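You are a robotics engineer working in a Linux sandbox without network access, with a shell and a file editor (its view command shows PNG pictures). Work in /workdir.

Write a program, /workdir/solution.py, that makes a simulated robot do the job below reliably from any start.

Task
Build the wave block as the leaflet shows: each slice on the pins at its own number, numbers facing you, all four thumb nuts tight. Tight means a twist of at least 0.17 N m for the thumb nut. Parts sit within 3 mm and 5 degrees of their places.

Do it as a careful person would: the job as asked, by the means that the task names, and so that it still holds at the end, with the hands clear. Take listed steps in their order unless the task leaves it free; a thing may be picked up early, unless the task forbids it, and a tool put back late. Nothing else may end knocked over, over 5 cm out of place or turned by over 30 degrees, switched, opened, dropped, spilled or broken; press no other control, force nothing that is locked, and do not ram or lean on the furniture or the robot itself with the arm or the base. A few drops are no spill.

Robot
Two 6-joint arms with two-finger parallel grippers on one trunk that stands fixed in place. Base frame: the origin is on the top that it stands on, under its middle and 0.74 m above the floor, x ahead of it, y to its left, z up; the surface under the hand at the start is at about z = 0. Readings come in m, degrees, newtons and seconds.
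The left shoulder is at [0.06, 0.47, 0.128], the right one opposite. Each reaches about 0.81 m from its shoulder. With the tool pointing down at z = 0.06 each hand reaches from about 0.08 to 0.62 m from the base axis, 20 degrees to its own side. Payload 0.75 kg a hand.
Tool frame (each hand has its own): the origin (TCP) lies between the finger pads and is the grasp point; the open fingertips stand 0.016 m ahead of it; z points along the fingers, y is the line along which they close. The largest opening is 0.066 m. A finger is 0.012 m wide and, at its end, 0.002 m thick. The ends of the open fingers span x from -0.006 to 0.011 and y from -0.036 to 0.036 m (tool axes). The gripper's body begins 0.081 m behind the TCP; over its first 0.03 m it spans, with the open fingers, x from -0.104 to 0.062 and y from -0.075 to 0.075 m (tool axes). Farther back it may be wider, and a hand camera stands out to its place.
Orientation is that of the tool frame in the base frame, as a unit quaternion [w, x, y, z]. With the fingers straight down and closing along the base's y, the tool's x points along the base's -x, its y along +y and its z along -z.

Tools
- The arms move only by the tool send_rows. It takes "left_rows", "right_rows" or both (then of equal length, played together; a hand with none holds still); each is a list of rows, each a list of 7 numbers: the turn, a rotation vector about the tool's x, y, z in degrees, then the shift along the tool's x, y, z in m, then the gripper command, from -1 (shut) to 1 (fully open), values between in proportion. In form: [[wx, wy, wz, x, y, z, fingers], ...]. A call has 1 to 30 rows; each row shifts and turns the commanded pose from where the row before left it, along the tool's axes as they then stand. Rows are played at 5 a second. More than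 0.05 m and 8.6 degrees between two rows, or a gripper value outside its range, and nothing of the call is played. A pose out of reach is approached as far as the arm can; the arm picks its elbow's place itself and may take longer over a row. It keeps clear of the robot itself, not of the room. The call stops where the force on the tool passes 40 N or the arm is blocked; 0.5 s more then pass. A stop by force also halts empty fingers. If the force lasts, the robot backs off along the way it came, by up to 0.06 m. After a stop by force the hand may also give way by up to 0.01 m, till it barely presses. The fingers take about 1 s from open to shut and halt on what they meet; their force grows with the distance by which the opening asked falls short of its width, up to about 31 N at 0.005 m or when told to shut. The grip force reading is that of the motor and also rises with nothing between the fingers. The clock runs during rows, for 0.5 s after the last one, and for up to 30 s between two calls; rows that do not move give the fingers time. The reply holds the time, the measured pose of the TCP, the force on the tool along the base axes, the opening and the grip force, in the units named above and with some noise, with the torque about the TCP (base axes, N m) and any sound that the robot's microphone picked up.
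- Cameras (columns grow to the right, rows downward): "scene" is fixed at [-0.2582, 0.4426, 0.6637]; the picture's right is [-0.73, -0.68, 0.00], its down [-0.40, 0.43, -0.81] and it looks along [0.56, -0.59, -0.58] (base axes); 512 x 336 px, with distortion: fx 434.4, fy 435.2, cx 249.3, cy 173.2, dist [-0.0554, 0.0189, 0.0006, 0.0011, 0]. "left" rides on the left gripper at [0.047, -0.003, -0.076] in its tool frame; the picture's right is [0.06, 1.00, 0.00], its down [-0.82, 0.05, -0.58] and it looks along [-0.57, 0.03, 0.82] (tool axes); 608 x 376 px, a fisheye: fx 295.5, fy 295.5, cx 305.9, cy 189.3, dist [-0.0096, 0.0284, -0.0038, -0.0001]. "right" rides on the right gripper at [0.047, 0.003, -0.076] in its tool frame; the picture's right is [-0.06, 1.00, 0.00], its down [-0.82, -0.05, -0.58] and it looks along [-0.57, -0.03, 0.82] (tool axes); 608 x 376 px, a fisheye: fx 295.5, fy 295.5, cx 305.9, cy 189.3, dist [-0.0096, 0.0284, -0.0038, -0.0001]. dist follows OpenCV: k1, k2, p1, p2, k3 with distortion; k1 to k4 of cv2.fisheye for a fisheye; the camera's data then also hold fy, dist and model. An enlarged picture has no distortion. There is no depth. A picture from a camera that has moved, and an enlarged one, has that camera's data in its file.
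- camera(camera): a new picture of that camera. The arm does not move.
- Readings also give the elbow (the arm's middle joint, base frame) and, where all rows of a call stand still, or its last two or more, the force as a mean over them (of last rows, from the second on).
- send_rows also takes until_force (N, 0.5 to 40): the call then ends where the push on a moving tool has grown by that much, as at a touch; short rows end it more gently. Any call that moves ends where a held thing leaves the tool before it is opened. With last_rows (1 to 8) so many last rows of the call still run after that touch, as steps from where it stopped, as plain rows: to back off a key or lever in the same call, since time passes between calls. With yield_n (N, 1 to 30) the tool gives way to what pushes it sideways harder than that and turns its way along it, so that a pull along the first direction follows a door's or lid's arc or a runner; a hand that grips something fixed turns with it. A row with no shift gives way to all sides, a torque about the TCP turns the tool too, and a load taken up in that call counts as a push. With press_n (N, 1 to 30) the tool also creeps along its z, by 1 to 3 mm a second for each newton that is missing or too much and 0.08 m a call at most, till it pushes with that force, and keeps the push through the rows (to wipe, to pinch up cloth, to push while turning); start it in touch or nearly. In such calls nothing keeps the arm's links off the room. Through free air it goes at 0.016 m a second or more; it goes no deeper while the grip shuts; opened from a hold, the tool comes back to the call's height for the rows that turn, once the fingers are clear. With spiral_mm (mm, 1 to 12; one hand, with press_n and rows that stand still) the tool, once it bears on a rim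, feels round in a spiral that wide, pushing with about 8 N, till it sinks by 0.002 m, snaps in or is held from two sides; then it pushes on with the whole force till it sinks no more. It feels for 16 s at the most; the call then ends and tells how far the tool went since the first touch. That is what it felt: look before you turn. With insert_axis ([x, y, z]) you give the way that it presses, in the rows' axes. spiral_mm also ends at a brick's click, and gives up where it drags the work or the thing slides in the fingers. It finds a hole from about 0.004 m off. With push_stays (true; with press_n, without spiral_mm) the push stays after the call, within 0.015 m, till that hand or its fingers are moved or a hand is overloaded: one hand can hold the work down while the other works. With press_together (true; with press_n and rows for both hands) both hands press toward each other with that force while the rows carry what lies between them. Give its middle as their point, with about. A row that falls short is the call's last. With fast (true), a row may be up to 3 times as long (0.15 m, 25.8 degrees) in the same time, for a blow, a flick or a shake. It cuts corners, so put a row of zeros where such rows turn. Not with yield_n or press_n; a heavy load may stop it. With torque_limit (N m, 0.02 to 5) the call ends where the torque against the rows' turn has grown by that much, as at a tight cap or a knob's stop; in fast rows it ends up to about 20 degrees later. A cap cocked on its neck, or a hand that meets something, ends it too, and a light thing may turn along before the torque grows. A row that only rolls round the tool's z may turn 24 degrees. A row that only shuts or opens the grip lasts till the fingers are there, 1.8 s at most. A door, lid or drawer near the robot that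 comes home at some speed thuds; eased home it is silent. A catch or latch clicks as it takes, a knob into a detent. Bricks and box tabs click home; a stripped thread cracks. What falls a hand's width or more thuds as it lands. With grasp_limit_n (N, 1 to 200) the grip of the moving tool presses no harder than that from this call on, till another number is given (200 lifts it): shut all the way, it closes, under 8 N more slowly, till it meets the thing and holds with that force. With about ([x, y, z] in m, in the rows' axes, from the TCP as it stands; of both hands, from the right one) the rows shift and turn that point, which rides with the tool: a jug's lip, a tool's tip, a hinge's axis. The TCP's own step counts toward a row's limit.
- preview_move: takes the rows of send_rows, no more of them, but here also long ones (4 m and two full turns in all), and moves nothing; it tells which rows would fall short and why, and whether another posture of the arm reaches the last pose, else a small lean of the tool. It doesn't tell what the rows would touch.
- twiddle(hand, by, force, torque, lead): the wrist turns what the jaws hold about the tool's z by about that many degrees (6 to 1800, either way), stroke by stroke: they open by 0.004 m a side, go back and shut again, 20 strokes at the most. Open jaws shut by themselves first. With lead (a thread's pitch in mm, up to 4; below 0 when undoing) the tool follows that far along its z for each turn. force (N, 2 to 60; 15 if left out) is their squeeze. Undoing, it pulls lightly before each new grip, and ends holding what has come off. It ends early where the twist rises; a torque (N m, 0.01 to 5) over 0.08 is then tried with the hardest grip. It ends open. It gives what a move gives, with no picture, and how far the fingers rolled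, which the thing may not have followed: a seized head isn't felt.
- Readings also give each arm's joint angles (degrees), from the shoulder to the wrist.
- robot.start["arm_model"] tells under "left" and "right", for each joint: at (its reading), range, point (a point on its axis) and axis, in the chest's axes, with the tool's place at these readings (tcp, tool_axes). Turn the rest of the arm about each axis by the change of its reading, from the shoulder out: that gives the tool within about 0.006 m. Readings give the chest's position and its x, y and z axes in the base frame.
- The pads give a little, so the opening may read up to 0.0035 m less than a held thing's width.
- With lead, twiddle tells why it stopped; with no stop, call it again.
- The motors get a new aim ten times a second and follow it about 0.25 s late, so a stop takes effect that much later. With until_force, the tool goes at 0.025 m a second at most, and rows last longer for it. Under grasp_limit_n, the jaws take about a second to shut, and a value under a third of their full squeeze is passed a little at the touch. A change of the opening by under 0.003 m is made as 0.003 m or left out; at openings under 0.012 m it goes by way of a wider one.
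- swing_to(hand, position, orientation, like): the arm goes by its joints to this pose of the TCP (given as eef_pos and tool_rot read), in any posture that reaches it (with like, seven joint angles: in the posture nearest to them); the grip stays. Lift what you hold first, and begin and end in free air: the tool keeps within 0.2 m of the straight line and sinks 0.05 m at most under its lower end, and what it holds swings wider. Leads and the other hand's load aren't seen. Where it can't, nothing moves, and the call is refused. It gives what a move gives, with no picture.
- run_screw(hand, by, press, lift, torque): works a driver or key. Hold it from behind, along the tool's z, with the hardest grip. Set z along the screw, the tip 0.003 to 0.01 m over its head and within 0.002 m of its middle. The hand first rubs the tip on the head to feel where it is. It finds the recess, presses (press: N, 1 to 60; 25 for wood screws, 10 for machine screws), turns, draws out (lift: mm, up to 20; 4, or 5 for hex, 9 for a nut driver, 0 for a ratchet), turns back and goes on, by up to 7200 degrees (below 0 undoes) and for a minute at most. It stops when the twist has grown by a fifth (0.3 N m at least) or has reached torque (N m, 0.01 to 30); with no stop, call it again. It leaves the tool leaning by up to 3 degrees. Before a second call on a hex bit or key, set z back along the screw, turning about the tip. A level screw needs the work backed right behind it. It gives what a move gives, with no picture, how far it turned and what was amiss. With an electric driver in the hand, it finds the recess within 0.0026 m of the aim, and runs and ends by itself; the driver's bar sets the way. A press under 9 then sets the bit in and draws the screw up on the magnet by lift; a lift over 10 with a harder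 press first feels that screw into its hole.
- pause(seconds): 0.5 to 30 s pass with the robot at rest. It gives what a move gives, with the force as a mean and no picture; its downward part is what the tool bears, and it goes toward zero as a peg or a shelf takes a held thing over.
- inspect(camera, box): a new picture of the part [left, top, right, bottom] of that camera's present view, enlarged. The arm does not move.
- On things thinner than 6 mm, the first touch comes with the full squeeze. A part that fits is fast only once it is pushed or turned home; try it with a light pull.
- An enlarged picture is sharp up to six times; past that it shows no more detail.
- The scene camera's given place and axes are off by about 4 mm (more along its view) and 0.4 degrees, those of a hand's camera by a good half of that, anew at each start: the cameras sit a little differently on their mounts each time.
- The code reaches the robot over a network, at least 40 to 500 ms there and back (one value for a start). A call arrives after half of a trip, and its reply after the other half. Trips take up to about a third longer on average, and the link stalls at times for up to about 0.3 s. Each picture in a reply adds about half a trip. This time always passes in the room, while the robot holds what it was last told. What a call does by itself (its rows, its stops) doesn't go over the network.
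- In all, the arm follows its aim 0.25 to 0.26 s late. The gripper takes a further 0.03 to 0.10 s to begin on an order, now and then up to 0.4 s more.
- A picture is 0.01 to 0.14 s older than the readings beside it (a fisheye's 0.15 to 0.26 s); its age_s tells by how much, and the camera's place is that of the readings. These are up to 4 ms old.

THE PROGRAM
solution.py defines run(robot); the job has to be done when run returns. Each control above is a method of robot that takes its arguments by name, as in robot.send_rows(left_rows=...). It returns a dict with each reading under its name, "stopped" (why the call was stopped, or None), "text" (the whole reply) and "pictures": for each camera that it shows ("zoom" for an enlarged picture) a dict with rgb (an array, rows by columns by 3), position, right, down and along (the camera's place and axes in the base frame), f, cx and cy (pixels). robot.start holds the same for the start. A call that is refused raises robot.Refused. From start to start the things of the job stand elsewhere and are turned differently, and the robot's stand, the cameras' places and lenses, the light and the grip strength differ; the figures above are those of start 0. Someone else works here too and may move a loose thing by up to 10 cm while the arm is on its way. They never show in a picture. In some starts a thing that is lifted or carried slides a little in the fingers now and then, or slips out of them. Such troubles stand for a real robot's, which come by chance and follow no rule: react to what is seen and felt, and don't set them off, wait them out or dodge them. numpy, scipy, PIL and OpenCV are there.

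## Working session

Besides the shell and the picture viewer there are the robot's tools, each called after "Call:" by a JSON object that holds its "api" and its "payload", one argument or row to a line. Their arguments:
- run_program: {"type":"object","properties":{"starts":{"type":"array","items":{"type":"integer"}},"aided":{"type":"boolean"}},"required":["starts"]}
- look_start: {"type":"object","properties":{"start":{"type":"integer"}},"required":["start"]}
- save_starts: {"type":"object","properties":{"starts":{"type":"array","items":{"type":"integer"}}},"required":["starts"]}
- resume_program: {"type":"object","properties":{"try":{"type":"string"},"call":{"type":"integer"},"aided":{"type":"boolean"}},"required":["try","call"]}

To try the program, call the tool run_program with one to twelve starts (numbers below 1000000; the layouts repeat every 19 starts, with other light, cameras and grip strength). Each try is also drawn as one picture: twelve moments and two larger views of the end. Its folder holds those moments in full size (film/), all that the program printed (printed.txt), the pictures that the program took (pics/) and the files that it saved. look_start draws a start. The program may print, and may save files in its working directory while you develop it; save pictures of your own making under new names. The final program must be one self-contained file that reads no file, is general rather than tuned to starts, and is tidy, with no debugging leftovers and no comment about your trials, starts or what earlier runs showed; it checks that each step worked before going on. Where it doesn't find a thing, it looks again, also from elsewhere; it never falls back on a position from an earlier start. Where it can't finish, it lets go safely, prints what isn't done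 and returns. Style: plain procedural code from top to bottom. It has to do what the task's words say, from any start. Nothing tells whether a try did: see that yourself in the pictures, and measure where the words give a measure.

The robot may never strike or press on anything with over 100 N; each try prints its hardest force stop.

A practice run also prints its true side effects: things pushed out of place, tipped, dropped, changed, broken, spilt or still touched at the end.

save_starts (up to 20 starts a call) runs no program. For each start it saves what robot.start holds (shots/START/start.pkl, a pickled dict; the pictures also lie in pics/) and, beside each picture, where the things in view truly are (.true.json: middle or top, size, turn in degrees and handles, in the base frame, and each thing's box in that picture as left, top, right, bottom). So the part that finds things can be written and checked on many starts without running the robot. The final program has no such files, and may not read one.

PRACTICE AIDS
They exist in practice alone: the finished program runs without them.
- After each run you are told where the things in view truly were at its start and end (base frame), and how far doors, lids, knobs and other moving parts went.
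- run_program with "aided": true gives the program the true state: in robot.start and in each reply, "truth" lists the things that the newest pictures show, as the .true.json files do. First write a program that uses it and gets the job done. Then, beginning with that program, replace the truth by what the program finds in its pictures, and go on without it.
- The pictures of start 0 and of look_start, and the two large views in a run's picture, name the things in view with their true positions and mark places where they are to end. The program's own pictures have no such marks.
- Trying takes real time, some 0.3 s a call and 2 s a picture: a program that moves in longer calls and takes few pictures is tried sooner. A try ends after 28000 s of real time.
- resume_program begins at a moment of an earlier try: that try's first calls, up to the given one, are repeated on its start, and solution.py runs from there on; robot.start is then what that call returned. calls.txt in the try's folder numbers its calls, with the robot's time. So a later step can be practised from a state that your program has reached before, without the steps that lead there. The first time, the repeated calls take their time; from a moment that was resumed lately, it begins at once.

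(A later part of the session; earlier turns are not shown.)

```bash
cd /workdir; cat src/30_fit.py src/40_arm.py src/45_room.py
```

```text
# ---------------------------------------------------------------- fitting shapes to pictures

def make_view(picture, pose):
    lens = {key: picture[key] for key in ("f", "fy", "cx", "cy", "dist", "model") if key in picture}
    image = cv2.GaussianBlur(np.asarray(picture["rgb"], np.float32), (0, 0), 0.7)
    rows, columns = np.indices(image.shape[:2])
    clear = np.zeros(image.shape[:2], np.uint8)
    clear[3:-3, 3:-3] = 1
    if lens.get("model") == "fisheye":
        clear[np.hypot(columns - lens["cx"], rows - lens["cy"]) > 1.08 * lens["f"]] = 0
    return {"lens": lens, "image": image, "clear": clear, "pose": pose}


def visible_edges(view, shape, pose, blockers):
    """The shape's edge points that the view can see: own-frame points, pixels and pixel normals."""
    eye = view["pose"][:3, 3]
    points, tangents = outline_points(shape, carry(inverse(pose), eye))
    placed = carry(pose, points)
    pixels = pixels_of(view, placed)
    keep = sample(view["clear"], pixels, True) > 0
    keep[keep] = ~hidden(placed[keep], eye, [(shape["solids"], pose)], -0.00015)
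    keep[keep] = ~hidden(placed[keep], eye, blockers, -0.00015)
    points, pixels = points[keep], pixels[keep]
    along = pixels_of(view, carry(pose, points + tangents[keep] * 1e-4)) - pixels
    span = np.linalg.norm(along, axis=1) * np.linalg.norm(placed[keep] - eye, axis=1) / view["lens"]["f"]
    keep = span > 0.15e-4
    return points[keep], pixels[keep], unit(along[keep]) @ np.array([[0.0, 1.0], [-1.0, 0.0]])


def edge_profiles(view, pixels, normals, reach):
    """Offsets along the normals and the contrast of an edge at each of them."""
    offsets = np.arange(-math.ceil(reach * 2) - 2, math.ceil(reach * 2) + 3) * 0.5
    line = pixels[:, None] + offsets[:, None] * normals[:, None]
    aside = (normals @ np.array([[0.0, 1.0], [-1.0, 0.0]]))[:, None]
    colours = sum(sample(view["image"], line + shift * aside) for shift in (-0.8, 0.8)) / 2
    change = np.linalg.norm(colours[:, 2:] - colours[:, :-2], axis=2)
    return offsets[1:-1], change, colours[:, 1:-1].mean(2)


def find_edges(view, pixels, normals, reach):
    """For each pixel, the offset to the likeliest edge within reach, and how clear it is (0 to 1)."""
    offsets, change, brightness = edge_profiles(view, pixels, normals, reach)
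    inner = change[:, 1:-1]
    peak = (inner >= change[:, :-2]) & (inner > change[:, 2:])
    clarity = np.clip((inner - 1.5) / (0.07 * brightness[:, 1:-1] + 2.5), 0, None)
    clarity = peak * clarity / (1 + clarity)
    best = np.argmax(clarity ** 2 * np.exp(-(offsets[1:-1] / reach) ** 2), axis=1)
    index = np.arange(len(pixels))
    before, top, after = change[index, best], change[index, best + 1], change[index, best + 2]
    fine = np.clip((after - before) / (2 * (2 * top - before - after) + 1e-9), -0.5, 0.5)
    return offsets[best + 1] + 0.5 * fine, clarity[index, best]


def edge_slopes(view, points, normals, pose):
    """How the edge points move along their normals for a small step of the pose in its own frame."""
    placed = carry(pose, points)
    pixels = pixels_of(view, placed)
    slopes = np.stack([np.sum((pixels_of(view, placed + 1e-5 * pose[:3, axis]) - pixels) * normals, 1)
                       for axis in range(3)], 1) / 1e-5
    return np.hstack([slopes, np.cross(points, slopes)])


def fit_pose(views, shape, guess, sigma, blockers=(), reaches=(6, 4, 2.5, 1.5, 1.5), start=None):
    """Fit a shape's edges to the views, with sigma as the doubt about the guess in its own frame.

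    Returns the pose, the share of edge points that met an edge, their count and the fit's weight.
    """
    pose = guess if start is None else start
    weight, support, count = np.zeros((6, 6)), 0.0, 0
    for reach in reaches:
        slopes, offsets, clarity = [], [], []
        for view in views:
            points, pixels, normals = visible_edges(view, shape, pose, blockers)
            scale = view["lens"]["f"] / 300
            offset, clear = find_edges(view, pixels, normals, reach * scale ** 0.8)
            slopes.append(edge_slopes(view, points, normals, pose) / scale ** 0.5)
            offsets.append(offset / scale ** 0.5)
            clarity.append(clear)
        slopes, offsets, clarity = np.vstack(slopes), np.concatenate(offsets), np.concatenate(clarity)
        count = len(offsets)
        if count < 8:
            return {"pose": pose, "support": 0.0, "count": count, "weight": np.zeros((6, 6))}
        drift, step = step_of(inverse(guess) @ pose), np.zeros(6)
        for width in np.array([0.8, 0.5, 0.35, 0.3]) * reach:
            trust = clarity ** 2 / (1 + ((offsets - slopes @ step) / width) ** 2) ** 2 / (0.35 * reach) ** 2
            weight = slopes.T @ (slopes * trust[:, None])
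            step = np.linalg.solve(weight + np.diag(sigma ** -2.0), slopes.T @ (trust * offsets) - drift / sigma ** 2)
        pose = pose @ pose_of(step)
        support = float(np.mean(np.minimum(clarity * 2, 1) * np.exp(-((offsets - slopes @ step) / 0.9) ** 2)))
    return {"pose": pose, "support": support, "count": count, "weight": weight}



# ---------------------------------------------------------------- the arms

def pointing(yaw, lean=0.0, side=0.0):
    """Tool axes: straight down with the camera looking along yaw, then leant back and to the side."""
    return turn("z", yaw) @ turn("y", lean) @ turn("x", side) @ DOWN


def arm_points(arm, joints):
    """Elbow, wrist and the tool's pose for these joint angles."""
    rotation = turn("z", joints[0]) @ turn("y", joints[1])
    elbow = arm["shoulder"] + rotation @ UPPER_ARM
    rotation = rotation @ turn("y", joints[2])
    wrist = elbow + rotation[:, 2] * FOREARM
    rotation = rotation @ turn("z", joints[3]) @ turn("y", joints[4]) @ turn("z", joints[5])
    return elbow, wrist, frame(wrist + rotation[:, 2] * WRIST_TO_TCP, rotation)


def solve_joints(arm, pose):
    """Joint angles with the elbow up that put the tool there, or as near as the arm's length lets it."""
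    x, y, z = pose[:3, 3] - pose[:3, 2] * WRIST_TO_TCP - arm["shoulder"]
    upper, crook = math.hypot(UPPER_ARM[0], UPPER_ARM[2]), math.atan2(UPPER_ARM[0], UPPER_ARM[2])
    span = min(max(math.sqrt(x * x + y * y + z * z), 0.02), upper + FOREARM - 1e-6)
    swing = math.degrees(math.atan2(y, x))
    rise = math.acos((upper ** 2 + span ** 2 - FOREARM ** 2) / (2 * upper * span))
    shoulder = math.degrees(math.atan2(math.hypot(x, y), z) - rise - crook)
    elbow = math.degrees(math.acos((span ** 2 - upper ** 2 - FOREARM ** 2) / (2 * upper * FOREARM)) + crook)
    rest = (turn("z", swing) @ turn("y", shoulder + elbow)).T @ pose[:3, :3]
    wrist = math.atan2(rest[1, 2], rest[0, 2]), math.acos(min(1.0, rest[2, 2])), math.atan2(rest[2, 1], -rest[2, 0])
    return np.array([swing, shoulder, elbow, *np.degrees(wrist)])


def tool_at(arm, joints):
    """Where the fingers truly are at these joint readings."""
    return arm_points(arm, joints + arm["offsets"])[2] @ arm["tweak"]


def joints_for(arm, pose, margin=0.0):
    """The joint readings at which the fingers truly are at this pose, or None out of reach."""
    true = solve_joints(arm, pose @ inverse(arm["tweak"]))
    joints = true - arm["offsets"]
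    within = np.all(joints > JOINT_LOW + margin) and np.all(joints < JOINT_HIGH - margin)
    return joints if within and true[2] > STRAIGHT_ELBOW else None


def take_readings(job, reply):
    for hand, arm in job["arms"].items():
        w, x, y, z = reply[hand + "_tool_rot"]
        arm["read"] = frame(reply[hand + "_eef_pos"], Rotation.from_quat([x, y, z, w]).as_matrix())
        arm["joints"] = solve_joints(arm, arm["read"])
        arm["pose"] = tool_at(arm, arm["joints"])
        arm["gap"] = reply[hand + "_finger_gap"]
        arm["force"] = np.array(reply.get(hand + "_mean force", reply[hand + "_wrist_force"]))
        arm["torque"] = np.array(reply[hand + "_torque"])
        if arm["held"]:
            arm["held"]["pose"] = arm["pose"] @ arm["hold"]


def new_arm(start, hand):
    chest = frame(start["chest position"], np.array(start["chest axes"]).T)
    return {"hand": hand, "shoulder": carry(chest, start["arm_model"][hand]["point"][1]),
            "offsets": np.zeros(6), "tweak": np.eye(4), "mount": np.eye(4), "bias": np.zeros(6),
            "heading": np.zeros(6), "aim known": True, "grip": 1.0, "held": None, "hold": None, "grasp": None,
            "sightings": [], "failures": []}


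def aim_for(arm, joints):
    """The aim that brings the joints here: it leads them against their weight and the friction they meet."""
    elbow, wrist, tool = arm_points(arm, joints)
    upper, fore, hand = np.diff([arm["shoulder"], elbow, wrist, tool[:3, 3]], axis=0) @ turn("z", joints[0])[:, 0]
    levers = np.array([0, upper + 0.7 * fore + 0.15 * hand, fore + 0.2 * hand, 0, 0, 0])
    lead = arm["heading"] * (JOINT_FRICTION + FRICTION_PER_LEVER * np.abs(levers)) - SAG_PER_LEVER * levers
    return arm_points(arm, joints + lead + arm["bias"])[2]


def rows_between(start, end, grip, count):
    step = step_of(inverse(start) @ end) / count
    return [[*map(float, np.degrees(step[3:])), *map(float, rotation_of(step[3:] * index).T @ step[:3]), float(grip)]
            for index in range(count)]


def aims_along(arm, path):
    aims = []
    for before, joints in zip([arm["joints"]] + path, path):
        arm["heading"] = np.clip((joints - before) / 0.1, -1, 1)
        aims.append(aim_for(arm, joints))
    return aims


def take_reply(job, reply, hands):
    """Keep a move's readings; returns why it stopped, or None."""
    take_readings(job, reply)
    for hand in hands if reply["stopped"] else ():
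        lose_aim(job["arms"][hand])
    return reply["stopped"]


def play(job, paths, still=0, free=True, **options):
    """Lead each hand that has a path through its joint angles; returns why it stopped, or None."""
    arms = [job["arms"][hand] for hand in paths]
    rows = {arm["hand"]: [] for arm in arms}
    for aims in zip(*(aims_along(arm, paths[arm["hand"]]) for arm in arms)):
        sizes = [apart(arm["aim"], aim) for arm, aim in zip(arms, aims)]
        count = max(int(max(shift / ROW_SHIFT, angle / ROW_TURN)) + 1 for shift, angle in sizes)
        for arm, aim in zip(arms, aims):
            rows[arm["hand"]] += rows_between(arm["aim"], aim, arm["grip"], count)
            arm["aim"] = aim
    for arm in arms:
        rows[arm["hand"]] += [[0.0] * 6 + [float(arm["grip"])]] * still
    for first in range(0, len(rows[arms[0]["hand"]]), ROWS_PER_CALL):
        batch = {hand + "_rows": part[first:first + ROWS_PER_CALL] for hand, part in rows.items()}
        stop = take_reply(job, job["robot"].send_rows(**batch, **options), paths)
        if stop:
            return stop
    for arm in arms if free else ():
        if arm["aim known"]:
            miss = np.clip(paths[arm["hand"]][-1] - arm["joints"], -1.0, 1.0)
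            arm["bias"] = np.clip(arm["bias"] + 0.5 * miss, -3.0, 3.0)
        else:
            arm.update({"aim": aim_for(arm, arm["joints"]), "aim known": True})
    return None


def lose_aim(arm):
    """After a stop or a call that has led the hand by itself, its aim is only roughly known till its next free move."""
    arm.update({"heading": np.zeros(6), "aim known": False})
    arm["aim"] = aim_for(arm, arm["joints"])


def joint_line(arm, start, end, shift=0.04, angle=7.0):
    """Evenly spaced joint angles after start and up to end, about one row apart."""
    poses = [arm_points(arm, start + (end - start) * share)[2] for share in np.linspace(0, 1, 7)]
    sizes = np.array([apart(first, second) for first, second in zip(poses, poses[1:])])
    count = int(6 * (sizes / [shift, angle]).max()) + 1
    return [start + (end - start) * (index + 1) / count for index in range(count)]


def blend(start, end, share):
    step = step_of(inverse(start) @ end)
    return start @ pose_of(step * share)


def straight_line(arm, start, end, count, margin=0.0):
    """Joint angles along a straight way of the tool, or None if the arm can't follow it."""
    path = [joints_for(arm, blend(start, end, (index + 1) / count), margin) for index in range(count)]
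    if any(joints is None for joints in path):
        return None
    first = joints_for(arm, start, -4.0)
    return None if first is None or np.abs(np.diff([first] + path, axis=0)).max() > 60 else path


def glide(job, goals, pace=0.012, **options):
    """Move the hands straight to their goals, by about pace (m) a row; returns why they stopped, or None."""
    arms = [job["arms"][hand] for hand in goals]
    sizes = [apart(arm["pose"], goals[arm["hand"]]) for arm in arms]
    count = max(int(max(shift / pace, angle / 5.0)) + 1 for shift, angle in sizes)
    paths = {arm["hand"]: straight_line(arm, arm["pose"], goals[arm["hand"]], count, -3.0) for arm in arms}
    if any(path is None for path in paths.values()):
        return "out of reach"
    return play(job, paths, **options)


def settle(job, goals, shift=0.0006, angle=0.4, tries=4):
    """Nudge the hands till the readings put them at their goals; returns whether they are."""
    for attempt in range(tries + 1):
        sizes = [apart(job["arms"][hand]["pose"], goal) for hand, goal in goals.items()]
        note('   settle', attempt, *[(job["arms"][hand]["pose"][:3,3]-goal[:3,3])*1000 for hand, goal in goals.items()], sizes[0][1])
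        if all(size[0] < shift and size[1] < angle for size in sizes):
            return True
        if attempt == tries or glide(job, goals, still=1):
            return False


def grip_for(gap):
    return float(np.clip(2 * gap / FULL_GAP - 1, -1, 1))


def set_gap(job, hands, gap):
    """Open or shut the fingers where they are; a gap of 0 grips with the whole force."""
    for hand in hands:
        job["arms"][hand]["grip"] = grip_for(gap)
    take_reply(job, job["robot"].send_rows(**{hand + "_rows": [[0.0] * 6 + [grip_for(gap)]] for hand in hands}), hands)


def roll(job, hand, degrees, gap, pace, **options):
    """Set the fingers, then roll the tool about its own axis by pace degrees a row; returns why it stopped, or None."""
    arm = job["arms"][hand]
    arm["grip"], count = grip_for(gap), int(abs(degrees) / pace - 1e-6) + 1
    arm["aim"] = arm["aim"] @ frame(rotation=turn("z", degrees))
    rows = [[0.0] * 6 + [arm["grip"]]] + [[0.0, 0.0, float(degrees / count), 0.0, 0.0, 0.0, arm["grip"]]] * count
    return take_reply(job, job["robot"].send_rows(**{hand + "_rows": rows}, **options), [hand])


# ---------------------------------------------------------------- keeping clear of things

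def skin_of(solids, spacing):
    """Points about spacing apart on the solids' surfaces, their corners and edges included."""
    corners, edges, faces = [solid["corners"] for solid in solids], [], []
    for body in corners:
        for a, b, c in body[ConvexHull(body).simplices]:
            count = int(2 * np.linalg.norm([b - a, c - a, c - b], axis=1).max() / spacing) + 1
            u, v = np.array([(u, v) for u in range(count + 1) for v in range(count + 1 - u)]).T
            points = a + (u[:, None] * (b - a) + v[:, None] * (c - a)) / count
            edges.append(points[(u == 0) | (v == 0) | (u + v == count)])
            faces.append(points)
    points = np.vstack(corners + edges + faces)
    return np.vstack(corners + [points[np.unique(np.round(points / spacing), axis=0, return_index=True)[1]]])


def hand_skin(job, gap):
    fingers = job["finger skin"] + [0, gap / 2, 0]
    return np.vstack([fingers, fingers * [1, -1, 1], job["palm skin"]])


def load_skin(job, arm):
    """The hand with what it holds, in the tool's frame."""
    skin = hand_skin(job, arm["gap"] if arm["held"] else max(arm["gap"], (arm["grip"] + 1) * FULL_GAP / 2))
    return np.vstack([skin, carry(arm["hold"], arm["held"]["shape"]["skin"])]) if arm["held"] else skin


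def room_bodies(arms):
    """The wall behind the table with the trunk, and the arms' bases."""
    posts = [(0, 0, 0.064, 0.8)]
    for arm in arms.values():
        posts += [(*arm["shoulder"][:2], 0.111, 0.02), (*arm["shoulder"][:2], 0.074, 0.17)]
    solids = [solid_of(np.vstack([circle(x, y, z, radius, 16)[1::2] for z in (0, top)])) for x, y, radius, top in posts]
    return [([box(WORK_AREA[1], 1.5, -1, 1, 0, 1), solids[0]], np.eye(4)), (solids[1:], np.eye(4))]


def resting(job):
    """All things that aren't in a hand."""
    held = [arm["held"] for arm in job["arms"].values()]
    return [part for part in job["parts"] + job["fixtures"] if not any(part is one for one in held)]


def loose_parts(job, kind=None):
    return [part for part in resting(job) if part["kind"] in KIT and part["place"] is None and kind in (None, part["kind"])]


def bodies_of(parts, but=None):
    return [(part["shape"]["solids"], part["pose"]) for part in parts if part is not but]


def distances(points, bodies, enough=0.02):
    """How far each point is at least from the bodies, up to enough; below 0 inside them."""
    layout, points = points.shape[:-1], points.reshape(-1, 3)
    room = np.full(len(points), enough)
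    low, high = points.min(0) - enough, points.max(0) + enough
    for solids, pose in bodies:
        for solid in solids:
            corners = carry(pose, solid["corners"])
            first, last = corners.min(0), corners.max(0)
            if np.any(first > high) or np.any(last < low):
                continue
            near = np.nonzero(points[:, 2] < last[2] + enough)[0]
            for axis in (0, 1):
                along = points[near, axis]
                near = near[(along > first[axis] - enough) & (along < last[axis] + enough)]
            beyond = carry(inverse(pose), points[near]) @ solid["planes"][:, :3].T + solid["planes"][:, 3]
            room[near] = np.minimum(room[near], beyond.max(1))
    return room.reshape(layout)


def carried(poses, skin):
    poses = np.array(poses)
    return skin @ poses[:, :3, :3].transpose(0, 2, 1) + poses[:, None, :3, 3]


def clearances(job, poses, skin, bodies):
    """The room that is left around the skin at each pose, and the height of its lowest point."""
    points = carried(poses, skin)
    clutter = sample(job["clutter"], (points[..., 1::-1] - (WORK_AREA[2], WORK_AREA[0])) / CLUTTER_CELL, True)
    room = np.minimum(distances(points, bodies + job["room"]), np.where(clutter > 0, points[..., 2] - clutter, 1.0))
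    return room.min(1), points[..., 2].min(1)


def way_up(arm, pose, height, back=0.0):
    """Joint angles that draw the tool back and take it up to a height, inward where the reach ends; or None."""
    inward = unit((arm["shoulder"] - pose[:3, 3]) * [1, 1, 0])
    path = [joints_for(arm, pose, -5.0)]
    for _ in range(round(back / 0.01)):
        pose = pose @ frame((0, 0, -0.01))
        path.append(joints_for(arm, pose, -2.0))
    while path[-1] is not None and pose[2, 3] < height - 1e-6:
        pose = raised(pose, min(0.008 + 0.006 * len(path), 0.03, height - pose[2, 3]))
        for _ in range(10):
            joints = joints_for(arm, pose, -2.0)
            if joints is not None:
                break
            pose = frame(0.005 * inward) @ pose
        path.append(joints)
    return None if any(joints is None for joints in path) else path


def path_room(job, arm, path, skin, bodies):
    """Clearance and lowest height at the joint angles of a path and half way between them."""
    steps = path + [(first + second) / 2 for first, second in zip(path, path[1:])]
    return clearances(job, [tool_at(arm, joints) for joints in steps], skin, bodies)


def home_of(arm):
    return frame(arm["shoulder"] * [1, 1, 0] + HOME, DOWN)


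def way_out(job, arm, pose, height, backs, skin, bodies):
    """A clear way from a pose up to a height at which there is room to travel, or None."""
    for back in backs:
        leg = way_up(arm, pose, height, back)
        if leg and clearances(job, [tool_at(arm, leg[-1])], skin, bodies)[0][0] >= TRAVEL_ROOM:
            room = path_room(job, arm, leg, skin, bodies)[0]
            if room.min() > min(room[0], 0.004) - 0.0025:
                return leg
    return None


def find_route(job, arm, goal):
    """A clear way to the goal in three legs of joint angles: up, across and down; or None."""
    skin, bodies = load_skin(job, arm), bodies_of(resting(job))
    ends, home = [arm["pose"], goal], joints_for(arm, home_of(arm))
    safe = TRAVEL_HEIGHT if np.linalg.norm((goal - arm["pose"])[:2, 3]) > 0.06 else TRAVEL_ROOM
    for floor, backs, detour in ((safe, [0.0], []), (safe, [0.0, 0.03], []), (safe, [0.0, 0.03], [home]),
                                 (TRAVEL_ROOM, [0.0, 0.03, 0.06], [])):
        lowest = [max(end[2, 3], end[2, 3] + floor + 0.001 - carry(end, skin)[:, 2].min()) for end in ends]
        for height in np.arange(min(lowest), 0.37, 0.02):
            up, down = (way_out(job, arm, end, height, backs, skin, bodies) for end in ends)
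            if up is None or down is None:
                continue
            across = [up[-1]]
            for joints in detour + [down[-1]]:
                across += joint_line(arm, across[-1], joints)
            room, low = path_room(job, arm, across, skin, bodies)
            if room.min() >= TRAVEL_ROOM and low.min() >= floor:
                return up[1:], across[1:], down[-2::-1]
    return None


def travel(job, hand, goal, careful=False):
    """Take the hand to a pose over whatever is in the way; returns why it didn't get there, or None."""
    arm = job["arms"][hand]
    route = find_route(job, arm, goal)
    if route is None:
        note('no route', hand, arm['pose'][:3,3], goal[:3,3])
        return "no clear way"
    up, across, down = route
    path = up + up[-1:] + across
    if careful and down:
        stop = play(job, {hand: path}, still=1)
        if stop or not settle(job, {hand: tool_at(arm, path[-1])}, 0.002, 1.0) and is_astray(arm, path[-1]):
            return stop or "fell short"
        path = down
    elif down:
        path += across[-1:] + down
    return play(job, {hand: path}, still=1) or ("fell short" if is_astray(arm, path[-1]) else None)


def is_astray(arm, joints):
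    shift, angle = apart(arm["pose"], tool_at(arm, joints))
    return shift > 0.02 or angle > 6


def rise(job, hand, by):
    """Lift the hand straight up; returns why it stopped, or None."""
    arm = job["arms"][hand]
    path = way_up(arm, arm["pose"], arm["pose"][2, 3] + by)
    return play(job, {hand: path[1:]}) if path else "out of reach"


def make_way_for(job, hand):
    """Send the other hand home, out of this one's way."""
    for arm in job["arms"].values():
        if arm["hand"] != hand and apart(arm["pose"], home_of(arm))[0] > 0.05:
            travel(job, arm["hand"], home_of(arm))
```

```bash
cd /workdir; cat src/50_camera.py src/60_find.py
```

```text
# ---------------------------------------------------------------- the hands' cameras

def paint(view, solids, pose, mask, value, grow):
    for solid in solids:
        corners = solid["corners"]
        chords = corners[:, None, None] + (corners[:, None] - corners[:, None, None]) * np.linspace(0, 0.5, 3)[:, None]
        points = carry(inverse(view["pose"]) @ pose, chords.reshape(-1, 3))
        points = points[unit(points)[:, 2] > 0.2]
        if len(points) < 3:
            continue
        hull = cv2.convexHull(np.round(lens_pixels(view["lens"], points)).astype(np.int32))
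        cv2.fillConvexPoly(mask, hull, value)
        if grow:
            cv2.polylines(mask, [hull], True, value, 2 * grow + 1)


def picture_pose(picture):
    axes = np.array([picture["right"], picture["down"], picture["along"]]).T
    return frame(picture["position"], Rotation.from_matrix(axes).as_matrix())


def place_view(arm, view):
    """Set the view's pose in the room from the readings at which it was taken."""
    view["tool"] = tool_at(arm, view["joints"])
    view["pose"] = view["tool"] @ arm["mount"] @ view["in_tool"]


def hand_view(arm, picture):
    view = make_view(picture, picture_pose(picture))
    in_tool = frame(arm["camera"][:3, 3], arm["read"][:3, :3].T @ view["pose"][:3, :3])
    view.update(hand=arm["hand"], gap=arm["gap"], joints=arm["joints"], in_tool=in_tool)
    place_view(arm, view)
    return view


def mask_fingers(view):
    paint(view, finger_solids(view["gap"]), view["tool"], view["clear"], 0, round(view["lens"]["f"] / 200))
    return view


def mount_camera(arm, picture):
    """Find how the camera sits on the hand from the fingers in its picture."""
    arm["lens"] = make_view(picture, np.eye(4))["lens"]
    arm["camera"] = inverse(arm["read"]) @ picture_pose(picture)
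    arm["mount"] = np.eye(4)
    view = hand_view(arm, picture)
    fit = fit_pose([view], finger_shape(arm["gap"]), view["tool"], spread(1.7, 0.25), reaches=(12, 8, 5, 3, 2, 1.5))
    arm["mount"] = inverse(fit["pose"]) @ view["tool"]
    return fit["support"]


def look(job, hand):
    picture = job["robot"].camera(camera=hand)["pictures"][hand]
    return mask_fingers(hand_view(job["arms"][hand], picture))


def camera_at(arm, tool):
    """A view without a picture, to tell what the camera would see with the tool at this pose."""
    return {"lens": arm["lens"], "pose": tool @ arm["mount"] @ arm["camera"]}


def look_closely(job, hand, points, border=12):
    """An enlarged picture of these points, or None if they are out of view."""
    arm = job["arms"][hand]
    pixels = pixels_of(camera_at(arm, arm["pose"]), np.asarray(points))
    middle, half = (pixels.max(0) + pixels.min(0)) / 2, np.maximum(np.ptp(pixels, axis=0) / 2 + border, 36)
    size = np.array(PICTURE_SIZE)
    low, high = np.clip(middle - half, 0, size), np.clip(middle + half, 0, size)
    if np.any(high - low < 30):
        return None
    picture = job["robot"].inspect(camera=hand, box=[int(value) for value in (*low, *high)])["pictures"]["zoom"]
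    return mask_fingers(hand_view(arm, picture))


def viewpoint(target, yaw, lean, distance, ahead=13.0):
    """The tool pose from which the target is seen this many degrees ahead of the fingers' direction."""
    axes = pointing(yaw, lean)
    sight = axes @ turn("y", -ahead)[:, 2]
    return frame(np.asarray(target) - distance * sight - axes @ CAMERA_PLACE, axes)


# ---------------------------------------------------------------- the plate, and the arms' errors

def level_grid(x0, x1, y0, y1, z, cell):
    xs, ys = np.meshgrid(np.arange(x0, x1, cell), np.arange(y0, y1, cell), indexing="ij")
    return np.stack([xs, ys, np.full_like(xs, z)], -1)


def plate_guesses(view):
    """Poses at which two rows of dark dots in the view match the plate's pins."""
    cell = 0.002
    grid = level_grid(0.0, 0.6, -0.6, 0.4, PLATE_HEIGHT + PIN_HEIGHT / 2, cell)
    grey = view["image"].mean(2)
    around = cv2.morphologyEx(grey, cv2.MORPH_CLOSE, cv2.getStructuringElement(cv2.MORPH_ELLIPSE, (15, 15)))
    dark = np.clip(1 - grey / (around + 10) - 0.3, 0, None) * view["clear"]
    dark = cv2.GaussianBlur(sample(dark.astype(np.float32), pixels_of(view, grid)), (0, 0), 1.2)
    pins = np.array([(pin_x(n), y, 0) for n in range(1, 13) for y in (-ROW_HALF_SPACING, ROW_HALF_SPACING)])
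    guesses = []
    for yaw in np.arange(-120, -59, 2.0):
        for scale in (0.95, 1.0, 1.05):
            pattern = np.zeros((141, 141), np.float32)
            for shift, value in ((0, 1.0), (-0.5, -0.5), (0.5, -0.5)):
                cells = carry(upright(0, 0, 0, yaw), pins + [shift * PIN_PITCH, 0, 0])[:, :2] * scale / cell + 70
                np.add.at(pattern, tuple(np.round(cells).astype(int).T), value)
            score = cv2.filter2D(dark, -1, pattern, borderType=cv2.BORDER_CONSTANT)
            best = np.unravel_index(np.argmax(score), score.shape)
            guesses.append((score[best], upright(*grid[best][:2], 0, yaw)))
    best = max(guesses, key=lambda guess: guess[0])[1]
    return [best @ frame((shift * PIN_PITCH, 0, 0)) for shift in (0, -1, 1, -2, 2)]


def sight_plate(job, view):
    """Fit the plate in a view and keep the fit for the calibration; returns whether it was seen."""
    arm, shape = job["arms"][view["hand"]], job["shapes"]["plate"]
    fits = []
    if len(arm["sightings"]) >= 2:
        fits.append(fit_pose([view], shape, job["plate"], spread(6, 1.5), reaches=(7, 5, 3, 2, 1.5)))
    if len(arm["sightings"]) < 4 and not (fits and fits[0]["support"] > 0.6):
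        fits += [fit_pose([view], shape, guess, spread(10, 4), reaches=(6, 5, 4, 3, 2, 1.5))
                 for guess in plate_guesses(view)]
    fit = max(fits, key=lambda fit: fit["support"])
    if fit["support"] < 0.55 or fit["count"] < 150:
        return False
    doubt = np.linalg.inv(0.2 * fit["weight"] + np.eye(6)) + np.diag(spread(0.4, 0.1) ** 2)
    arm["sightings"].append({"joints": view["joints"], "plate": inverse(view["tool"]) @ fit["pose"],
                             "scale": np.linalg.inv(np.linalg.cholesky(doubt))})
    if job["plate"] is None:
        job["plate"] = upright(*fit["pose"][:2, 3], 0, yaw_of(fit["pose"]))
    calibrate(job)
    return True


def calibrate(job):
    """Find the joints' offsets and the plate's place that agree best with all sightings."""
    arms = list(job["arms"].values())
    doubts = np.concatenate([[0.8, 1.5, 1.5, 3.0, 3.0, 3.0], spread(1.0, 0.25)])

    def misfits(values):
        job["plate"] = upright(values[-3] / 1000, values[-2] / 1000, 0, values[-1])
        errors = [values[:-3]]
        for arm, own in zip(arms, values[:-3].reshape(-1, 12) * doubts):
            arm["offsets"], arm["tweak"] = own[:6], pose_of(own[6:])
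            errors += [seen["scale"] @ step_of(inverse(tool_at(arm, seen["joints"]) @ seen["plate"]) @ job["plate"])
                       for seen in arm["sightings"]]
        return np.concatenate(errors)

    start = [np.concatenate([arm["offsets"], step_of(arm["tweak"])]) / doubts for arm in arms]
    start = np.concatenate(start + [job["plate"][:2, 3] * 1000, [yaw_of(job["plate"])]])
    misfits(least_squares(misfits, start, loss="soft_l1", f_scale=2.0, ftol=1e-4, max_nfev=12).x)
    for arm in arms:
        arm["pose"] = tool_at(arm, arm["joints"])

# ---------------------------------------------------------------- finding the parts

def tones_of(colours):
    """Red against blue, green against both, and brightness, all as logarithms."""
    red, green, blue = np.moveaxis(np.log(colours + 4), -1, 0)
    return np.stack([red - blue, green - (red + blue) / 2, green], -1)


def learn_table_tone(job, hand):
    """The commonest colour that this hand's camera has seen around the plate is the table's."""
    grid = level_grid(0.08, 0.5, -0.5, 0.3, 0, 0.004)
    grid = grid[~np.all(np.abs(carry(inverse(job["plate"]), grid)[..., :2]) < (0.2, 0.08), axis=-1)]
    tones = []
    for view in job["views"]:
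        if view["hand"] == hand:
            pixels = pixels_of(view, grid)
            tones.append(tones_of(sample(view["image"], pixels)[sample(view["clear"], pixels, True) > 0]))
    tones = np.vstack(tones)
    tone = np.median(tones, axis=0)
    for width in (0.15, 0.08, 0.05):
        tone = np.median(tones[np.abs(tones[:, 0] - tone[0]) < width], axis=0)
    job["arms"][hand]["table tone"] = tone.astype(np.float32)


def colour_maps(job, view):
    """For each pixel, how surely it shows the bare table, something red and something of brass."""
    if "colours" not in view:
        warmth, green, light = np.moveaxis(tones_of(view["image"]) - job["arms"][view["hand"]]["table tone"], -1, 0)
        smooth = cv2.GaussianBlur(warmth, (0, 0), 1.0)
        table = np.clip(np.minimum((0.06 - smooth) / 0.03, (smooth + 0.12) / 0.05), 0, 1)
        table *= np.clip((light + 0.65) / 0.2, 0, 1) * (np.abs(green) < 0.1)
        table = cv2.morphologyEx(table, cv2.MORPH_OPEN, np.ones((3, 3), np.uint8))
        warm = np.clip((warmth - 0.6) / 0.3, 0, 1)
        maps = np.dstack([table, warm * (green < -0.1), warm * (green > 0.05), np.ones_like(table)])
        view["colours"] = np.round(maps * view["clear"][..., None] * 255).astype(np.uint8)
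    return view["colours"]


def gather(job, views, grid):
    """For each point: how surely it is free, how red and how brassy it looks, and how often it was seen."""
    free, sums = np.zeros(grid.shape[:-1], np.float32), np.zeros(grid.shape[:-1] + (4,), np.float32)
    for view in views:
        seen = sample(colour_maps(job, view), pixels_of(view, grid)) / np.float32(255)
        free = np.maximum(free, seen[..., 0])
        sums += seen
    shares = sums[..., :3] / np.maximum(sums[..., 3:], 1)
    return 0.7 * free + 0.3 * np.minimum(2 * shares[..., 0], 1), shares[..., 1], shares[..., 2], sums[..., 3]


def block_pattern(half_x, half_y, yaw, rim_weight=0.8):
    """Weights that average a block's footprint and take off the average of a rim around it."""
    reach = int((math.hypot(half_x, half_y) + 0.012) / MAP_CELL)
    cells = (np.indices((2 * reach + 1,) * 2).transpose(1, 2, 0) - reach) * MAP_CELL
    local = np.abs(cells @ turn("z", yaw)[:2, :2])
    beyond = np.maximum(local[..., 0] - half_x, local[..., 1] - half_y)
    inside, rim = np.clip(0.3 - beyond / MAP_CELL, 0, 1), (beyond > 0.002) & (beyond < 0.009)
    return (inside / inside.sum() - rim_weight * rim / rim.sum()).astype(np.float32)


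def likely_places(grid, layers, yaws, least, most=30):
    """The best places of a stack of blocks; a layer is (map, weight, half_x, half_y, shift along y)."""
    scores = []
    for yaw in yaws:
        score = 0
        for occupied, weight, half_x, half_y, shift in layers:
            match = cv2.filter2D(occupied, -1, block_pattern(half_x, half_y, yaw), borderType=cv2.BORDER_REPLICATE)
            score = score + weight * np.roll(match, np.round(turn("z", yaw)[:2, 1] * -shift / MAP_CELL).astype(int), (0, 1))
        scores.append(score)
    best, which = np.max(scores, axis=0), np.argmax(scores, axis=0)
    peaks = np.argwhere((best >= cv2.dilate(best, np.ones((7, 7), np.uint8))) & (best > least))
    places = [(best[x, y], upright(*grid[x, y, :2], 0, yaws[which[x, y]])) for x, y in peaks]
    return sorted(places, key=lambda place: -place[0])[:most]


def best_views(views, shape, pose, blockers, count):
    """The views that show most of a thing at this pose, and largest."""
    points = carry(pose, shape["points"][::4])
    rated = []
    for view in views:
        eye = view["pose"][:3, 3]
        seen = sample(view["clear"], pixels_of(view, points), True) > 0
        if seen.mean() > 0.3:
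            share = np.mean(seen & ~hidden(points, eye, blockers))
            sight = eye - pose[:3, 3]
            rated.append((share ** 2 * view["lens"]["f"] * sight[2] / (sight @ sight), share, view))
    return [view for _, share, view in sorted(rated, key=lambda rate: -rate[0])[:count] if share > 0.3]


def fit_in_views(views, shape, guess, blockers, sigma):
    """One pose for all good views, then each view's own; returns the pose, its support and the own fits."""
    views = best_views(views, shape, guess, blockers, 4)
    if not views:
        return guess, 0.0, []
    pose = fit_pose(views, shape, guess, sigma, blockers, (6, 4, 3, 2))["pose"]
    fits = [(view, fit_pose([view], shape, pose, spread(1.2, 0.5), blockers, (2.5, 1.5))) for view in views]
    supports = sorted(fit["support"] * min(1.0, fit["count"] / 25) for _, fit in fits)
    return pose, float(np.mean(supports[-2:])), [(view, fit["pose"]) for view, fit in fits]


def number_pattern(number):
    """The print on a slice's top, in cells of 1 mm over x and y, without the outermost millimetre."""
    canvas = np.zeros((176, 72), np.float32)
    text = str(number)
    size = 1.0 if len(text) == 1 else 0.76
    for index, figure in enumerate(text):
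        middle = (9 + 7.4 * (index - (len(text) - 1) / 2), 9)
        strokes = [np.round((np.array(stroke) * size + middle) * 4 - 0.5).astype(np.int32) for stroke in FIGURES[figure]]
        cv2.polylines(canvas, strokes, False, 1.0, round(8 * size))
    pattern = cv2.GaussianBlur(cv2.resize(canvas, (18, 44), interpolation=cv2.INTER_AREA), (0, 0), 0.6).T[1:-1, 1:-1]
    return pattern if number % 3 == 2 else -pattern


def number_scores(job, view, pose, blockers):
    """How well the top of a slice at this pose matches each number, as it stands and turned round."""
    scores = np.zeros((12, 2))
    grid = level_grid(-0.0075, 0.008, -0.0205, 0.021, 0, 0.001)
    for number in range(1, 13):
        grid[..., 2] = np.interp(grid[..., 0], (-SLICE_HALF_THICKNESS, SLICE_HALF_THICKNESS), WAVE[number - 1:number + 1])
        pattern = number_pattern(number)
        for flip in (0, 1):
            points = carry(pose @ upright(0, 0, 0, 180 * flip), grid)
            pixels = pixels_of(view, points)
            seen = sample(view["clear"], pixels, True) > 0
            if seen[:, :18].mean() < 0.7 or hidden(points[8, 4:14:3], view["pose"][:3, 3], blockers).any():
                continue
            tones = tones_of(sample(view["image"], pixels)[seen]) - job["arms"][view["hand"]]["table tone"]
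            match = np.corrcoef(tones[:, 2] + 1e-6 * pattern[seen], pattern[seen])[0, 1]
            scores[number - 1, flip] = match - 2 * max(abs(np.median(tones[:, 0]) - SLICE_WARMTH[number % 3]) - 0.06, 0)
    return scores


def new_part(job, kind, pose, number=None):
    return {"kind": kind, "number": number, "shape": job["shapes"][number or kind], "pose": pose,
            "place": None, "doubtful": False, "misread": False}


def name_of(part):
    return f"slice {part['number']}" if part["number"] else f"a {part['kind']}"


def overlap(first, second, depth):
    """Whether two parts would run into each other by more than this depth."""
    for one, other in ((first, second), (second, first)):
        corners = np.vstack([solid["corners"] for solid in one["shape"]["solids"]])
        inner = corners.mean(0) + np.linspace(0, 0.9, 10)[:, None, None] * (corners - corners.mean(0))
        points = carry(inverse(other["pose"]) @ one["pose"], inner.reshape(-1, 3))
        for solid in other["shape"]["solids"]:
            if np.any((points @ solid["planes"][:, :3].T + solid["planes"][:, 3]).max(1) < -depth):
                return True
    return False


def candidates_in(job, views, area):
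    """Kinds and rough poses of what may lie in an area (x0, x1, y0, y1), the likeliest first."""
    grid = level_grid(*area, 0, MAP_CELL).astype(np.float32)
    free, red, brass, seen = gather(job, views, grid + np.float32([0, 0, 0.009]))
    low, high = (1 - free) * (seen > 0.5), 1 - gather(job, views, grid + np.float32([0, 0, 0.04]))[0]
    yaws = np.arange(0, 180, 7.5)
    stacks = {
        "slice": ([(low, 0.5, SLICE_HALF_THICKNESS, SLICE_HALF_FOOT, 0),
                   (high, 0.5, SLICE_HALF_THICKNESS, SLICE_HALF_BODY, 0)], yaws),
        "spacer": ([(low * (1 - red), 1.0, SPACER_HALF_WIDTH, SPACER_HALF_LENGTH, 0),
                    (high, -0.4, SLICE_HALF_THICKNESS, SLICE_HALF_BODY, 0)], yaws),
        "bar": ([(red, 1.0, BAR_HALF_WIDTH, BAR_HALF_LENGTH, 0)], np.arange(0, 180, 2.0)),
        "nut": ([(brass, 1.0, 0.85 * NUT_RADIUS, 0.85 * NUT_RADIUS, 0)], [0.0]),
    }
    found = [(score, kind, pose) for kind, (layers, turns) in stacks.items()
             for score, pose in likely_places(grid, layers, turns, 0.3, 2 * KIT[kind] + 8)]
    return sorted(found, key=lambda candidate: -candidate[0])


def examine(job, views, kind, guess, others):
    """A part of this kind fitted near the guess, with the support that the views give it."""
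    part, blockers = new_part(job, kind, guess), bodies_of(others)
    part["pose"], support, fits = fit_in_views(views, part["shape"], guess, blockers, spread((4, 6, 0.8), (0.2, 0.2, 5)))
    if kind == "slice" and support > 0.4:
        scores = np.sort([number_scores(job, view, pose, blockers) for view, pose in fits], axis=0)
        scores = 0.8 * scores[-1] + 0.2 * scores[-2:].mean(0)
        index, flip = np.unravel_index(np.argmax(scores), scores.shape)
        part = new_part(job, kind, part["pose"] @ upright(0, 0, 0, 180 * flip), int(index) + 1)
        support = min(support, scores.max())
    return dict(part, support=support)


def lacking(parts, kind):
    return KIT[kind] - sum(part["kind"] == kind for part in parts)


def search(job, views, area, known):
    """The parts that these views show in an area, besides the known ones."""
    found, candidates = [], candidates_in(job, views, area)
    jogs = [upright(x, y, 0, yaw) for x, y, yaw in ((0, 0, 0), (0.005, 0, 0), (-0.005, 0, 0), (0, 0.008, 0),
                                                    (0, -0.008, 0), (0, 0, 12), (0, 0, -12))]
    for tries, least in ((jogs[:1], 0.72), (jogs, 0.6)):
        for _, kind, guess in candidates:
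            others = known + found + job["fixtures"]
            if not lacking(others, kind) or any(overlap(new_part(job, kind, guess), other, 0.005) for other in others):
                continue
            part = max((examine(job, views, kind, guess @ jog, others) for jog in tries), key=lambda part: part["support"])
            taken = part["number"] and any(other["number"] == part["number"] for other in others)
            if part["support"] > least and not taken and not any(overlap(part, other, 0.002) for other in others):
                found.append(part)
    return found


def find_leaflet(job, views):
    """The leaflet behind the plate as a fixture, or None."""
    grid = level_grid(0.3, 0.8, -0.6, 0.3, 0.002, MAP_CELL).astype(np.float32)
    occupied = cv2.morphologyEx(1 - gather(job, views, grid)[0], cv2.MORPH_CLOSE, np.ones((3, 3), np.uint8))
    layers = [(occupied, 0.5, LEAFLET_HALF_WIDTH, depth, depth) for depth in (0.02, 0.05)]
    shape, best = job["shapes"]["leaflet"], (0.35, None)
    for _, guess in likely_places(grid, layers, np.arange(-120, -59, 2.0), 0.3, 1):
        fit = fit_pose(views, shape, guess, spread((8, 8, 0.5), (1, 0.2, 2)), (), (8, 6, 4, 3))
        note('  leaflet', guess[:2,3], fit['pose'][:2,3], yaw_of(fit['pose']), fit['support'])
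        if fit["support"] > best[0]:
            best = fit["support"], new_part(job, "leaflet", upright(*fit["pose"][:2, 3], 0, yaw_of(fit["pose"])))
    return best[1]


def map_clutter(job, views):
    """Heights of whatever else stands on the table, as far as the views tell them."""
    grid = level_grid(*WORK_AREA, 0, CLUTTER_CELL).astype(np.float32)
    views = [dict(view, colours=colour_maps(job, view).copy()) for view in views]
    for view in views:
        for solids, pose in bodies_of(resting(job)) + job["room"][1:]:
            paint(view, solids[:4], pose, view["colours"], (0, 0, 0, 0), 3)
    free, _, _, seen = gather(job, views, grid + np.float32([0, 0, 0.012]))
    standing = cv2.morphologyEx(np.uint8((free < 0.3) & (seen > 0.5)), cv2.MORPH_OPEN, np.ones((3, 3), np.uint8)) > 0
    job["standing"] = standing * np.float32(0.025)
    for height in np.arange(0.025, 0.16, 0.015):
        standing &= gather(job, views, grid + np.float32([0, 0, height]))[0] < 0.5
        job["standing"][standing] = height + 0.015
    # What no view sees past, at any height, all the way to the map's side, is the floor beside the table.
    _, patches = cv2.connectedComponents(np.uint8(job["standing"] > 0))
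    for patch in set(patches[:, [0, -1]].ravel()) - {0}:
        if standing[patches == patch].mean() > 0.8:
            job["standing"][(patches == patch) & (grid[..., 0] < 0.62)] = 0
    clear_clutter(job, [])


def clear_clutter(job, views):
    """Strike from the clutter what is a known thing after all, and where these views show the bare table."""
    grid = level_grid(*WORK_AREA, 0.008, CLUTTER_CELL).astype(np.float32)
    cells = np.nonzero(job["standing"])
    if len(cells[0]):
        known = distances(grid[cells], bodies_of(resting(job)) + job["room"], 0.03) < 0.022
        job["standing"][cells] *= ~known & (gather(job, views, grid[cells])[0] < 0.5)
    job["standing"] *= cv2.morphologyEx(np.uint8(job["standing"] > 0), cv2.MORPH_OPEN, np.ones((3, 3), np.uint8))
    job["clutter"] = cv2.dilate(job["standing"], cv2.getStructuringElement(cv2.MORPH_ELLIPSE, (5, 5)))
```

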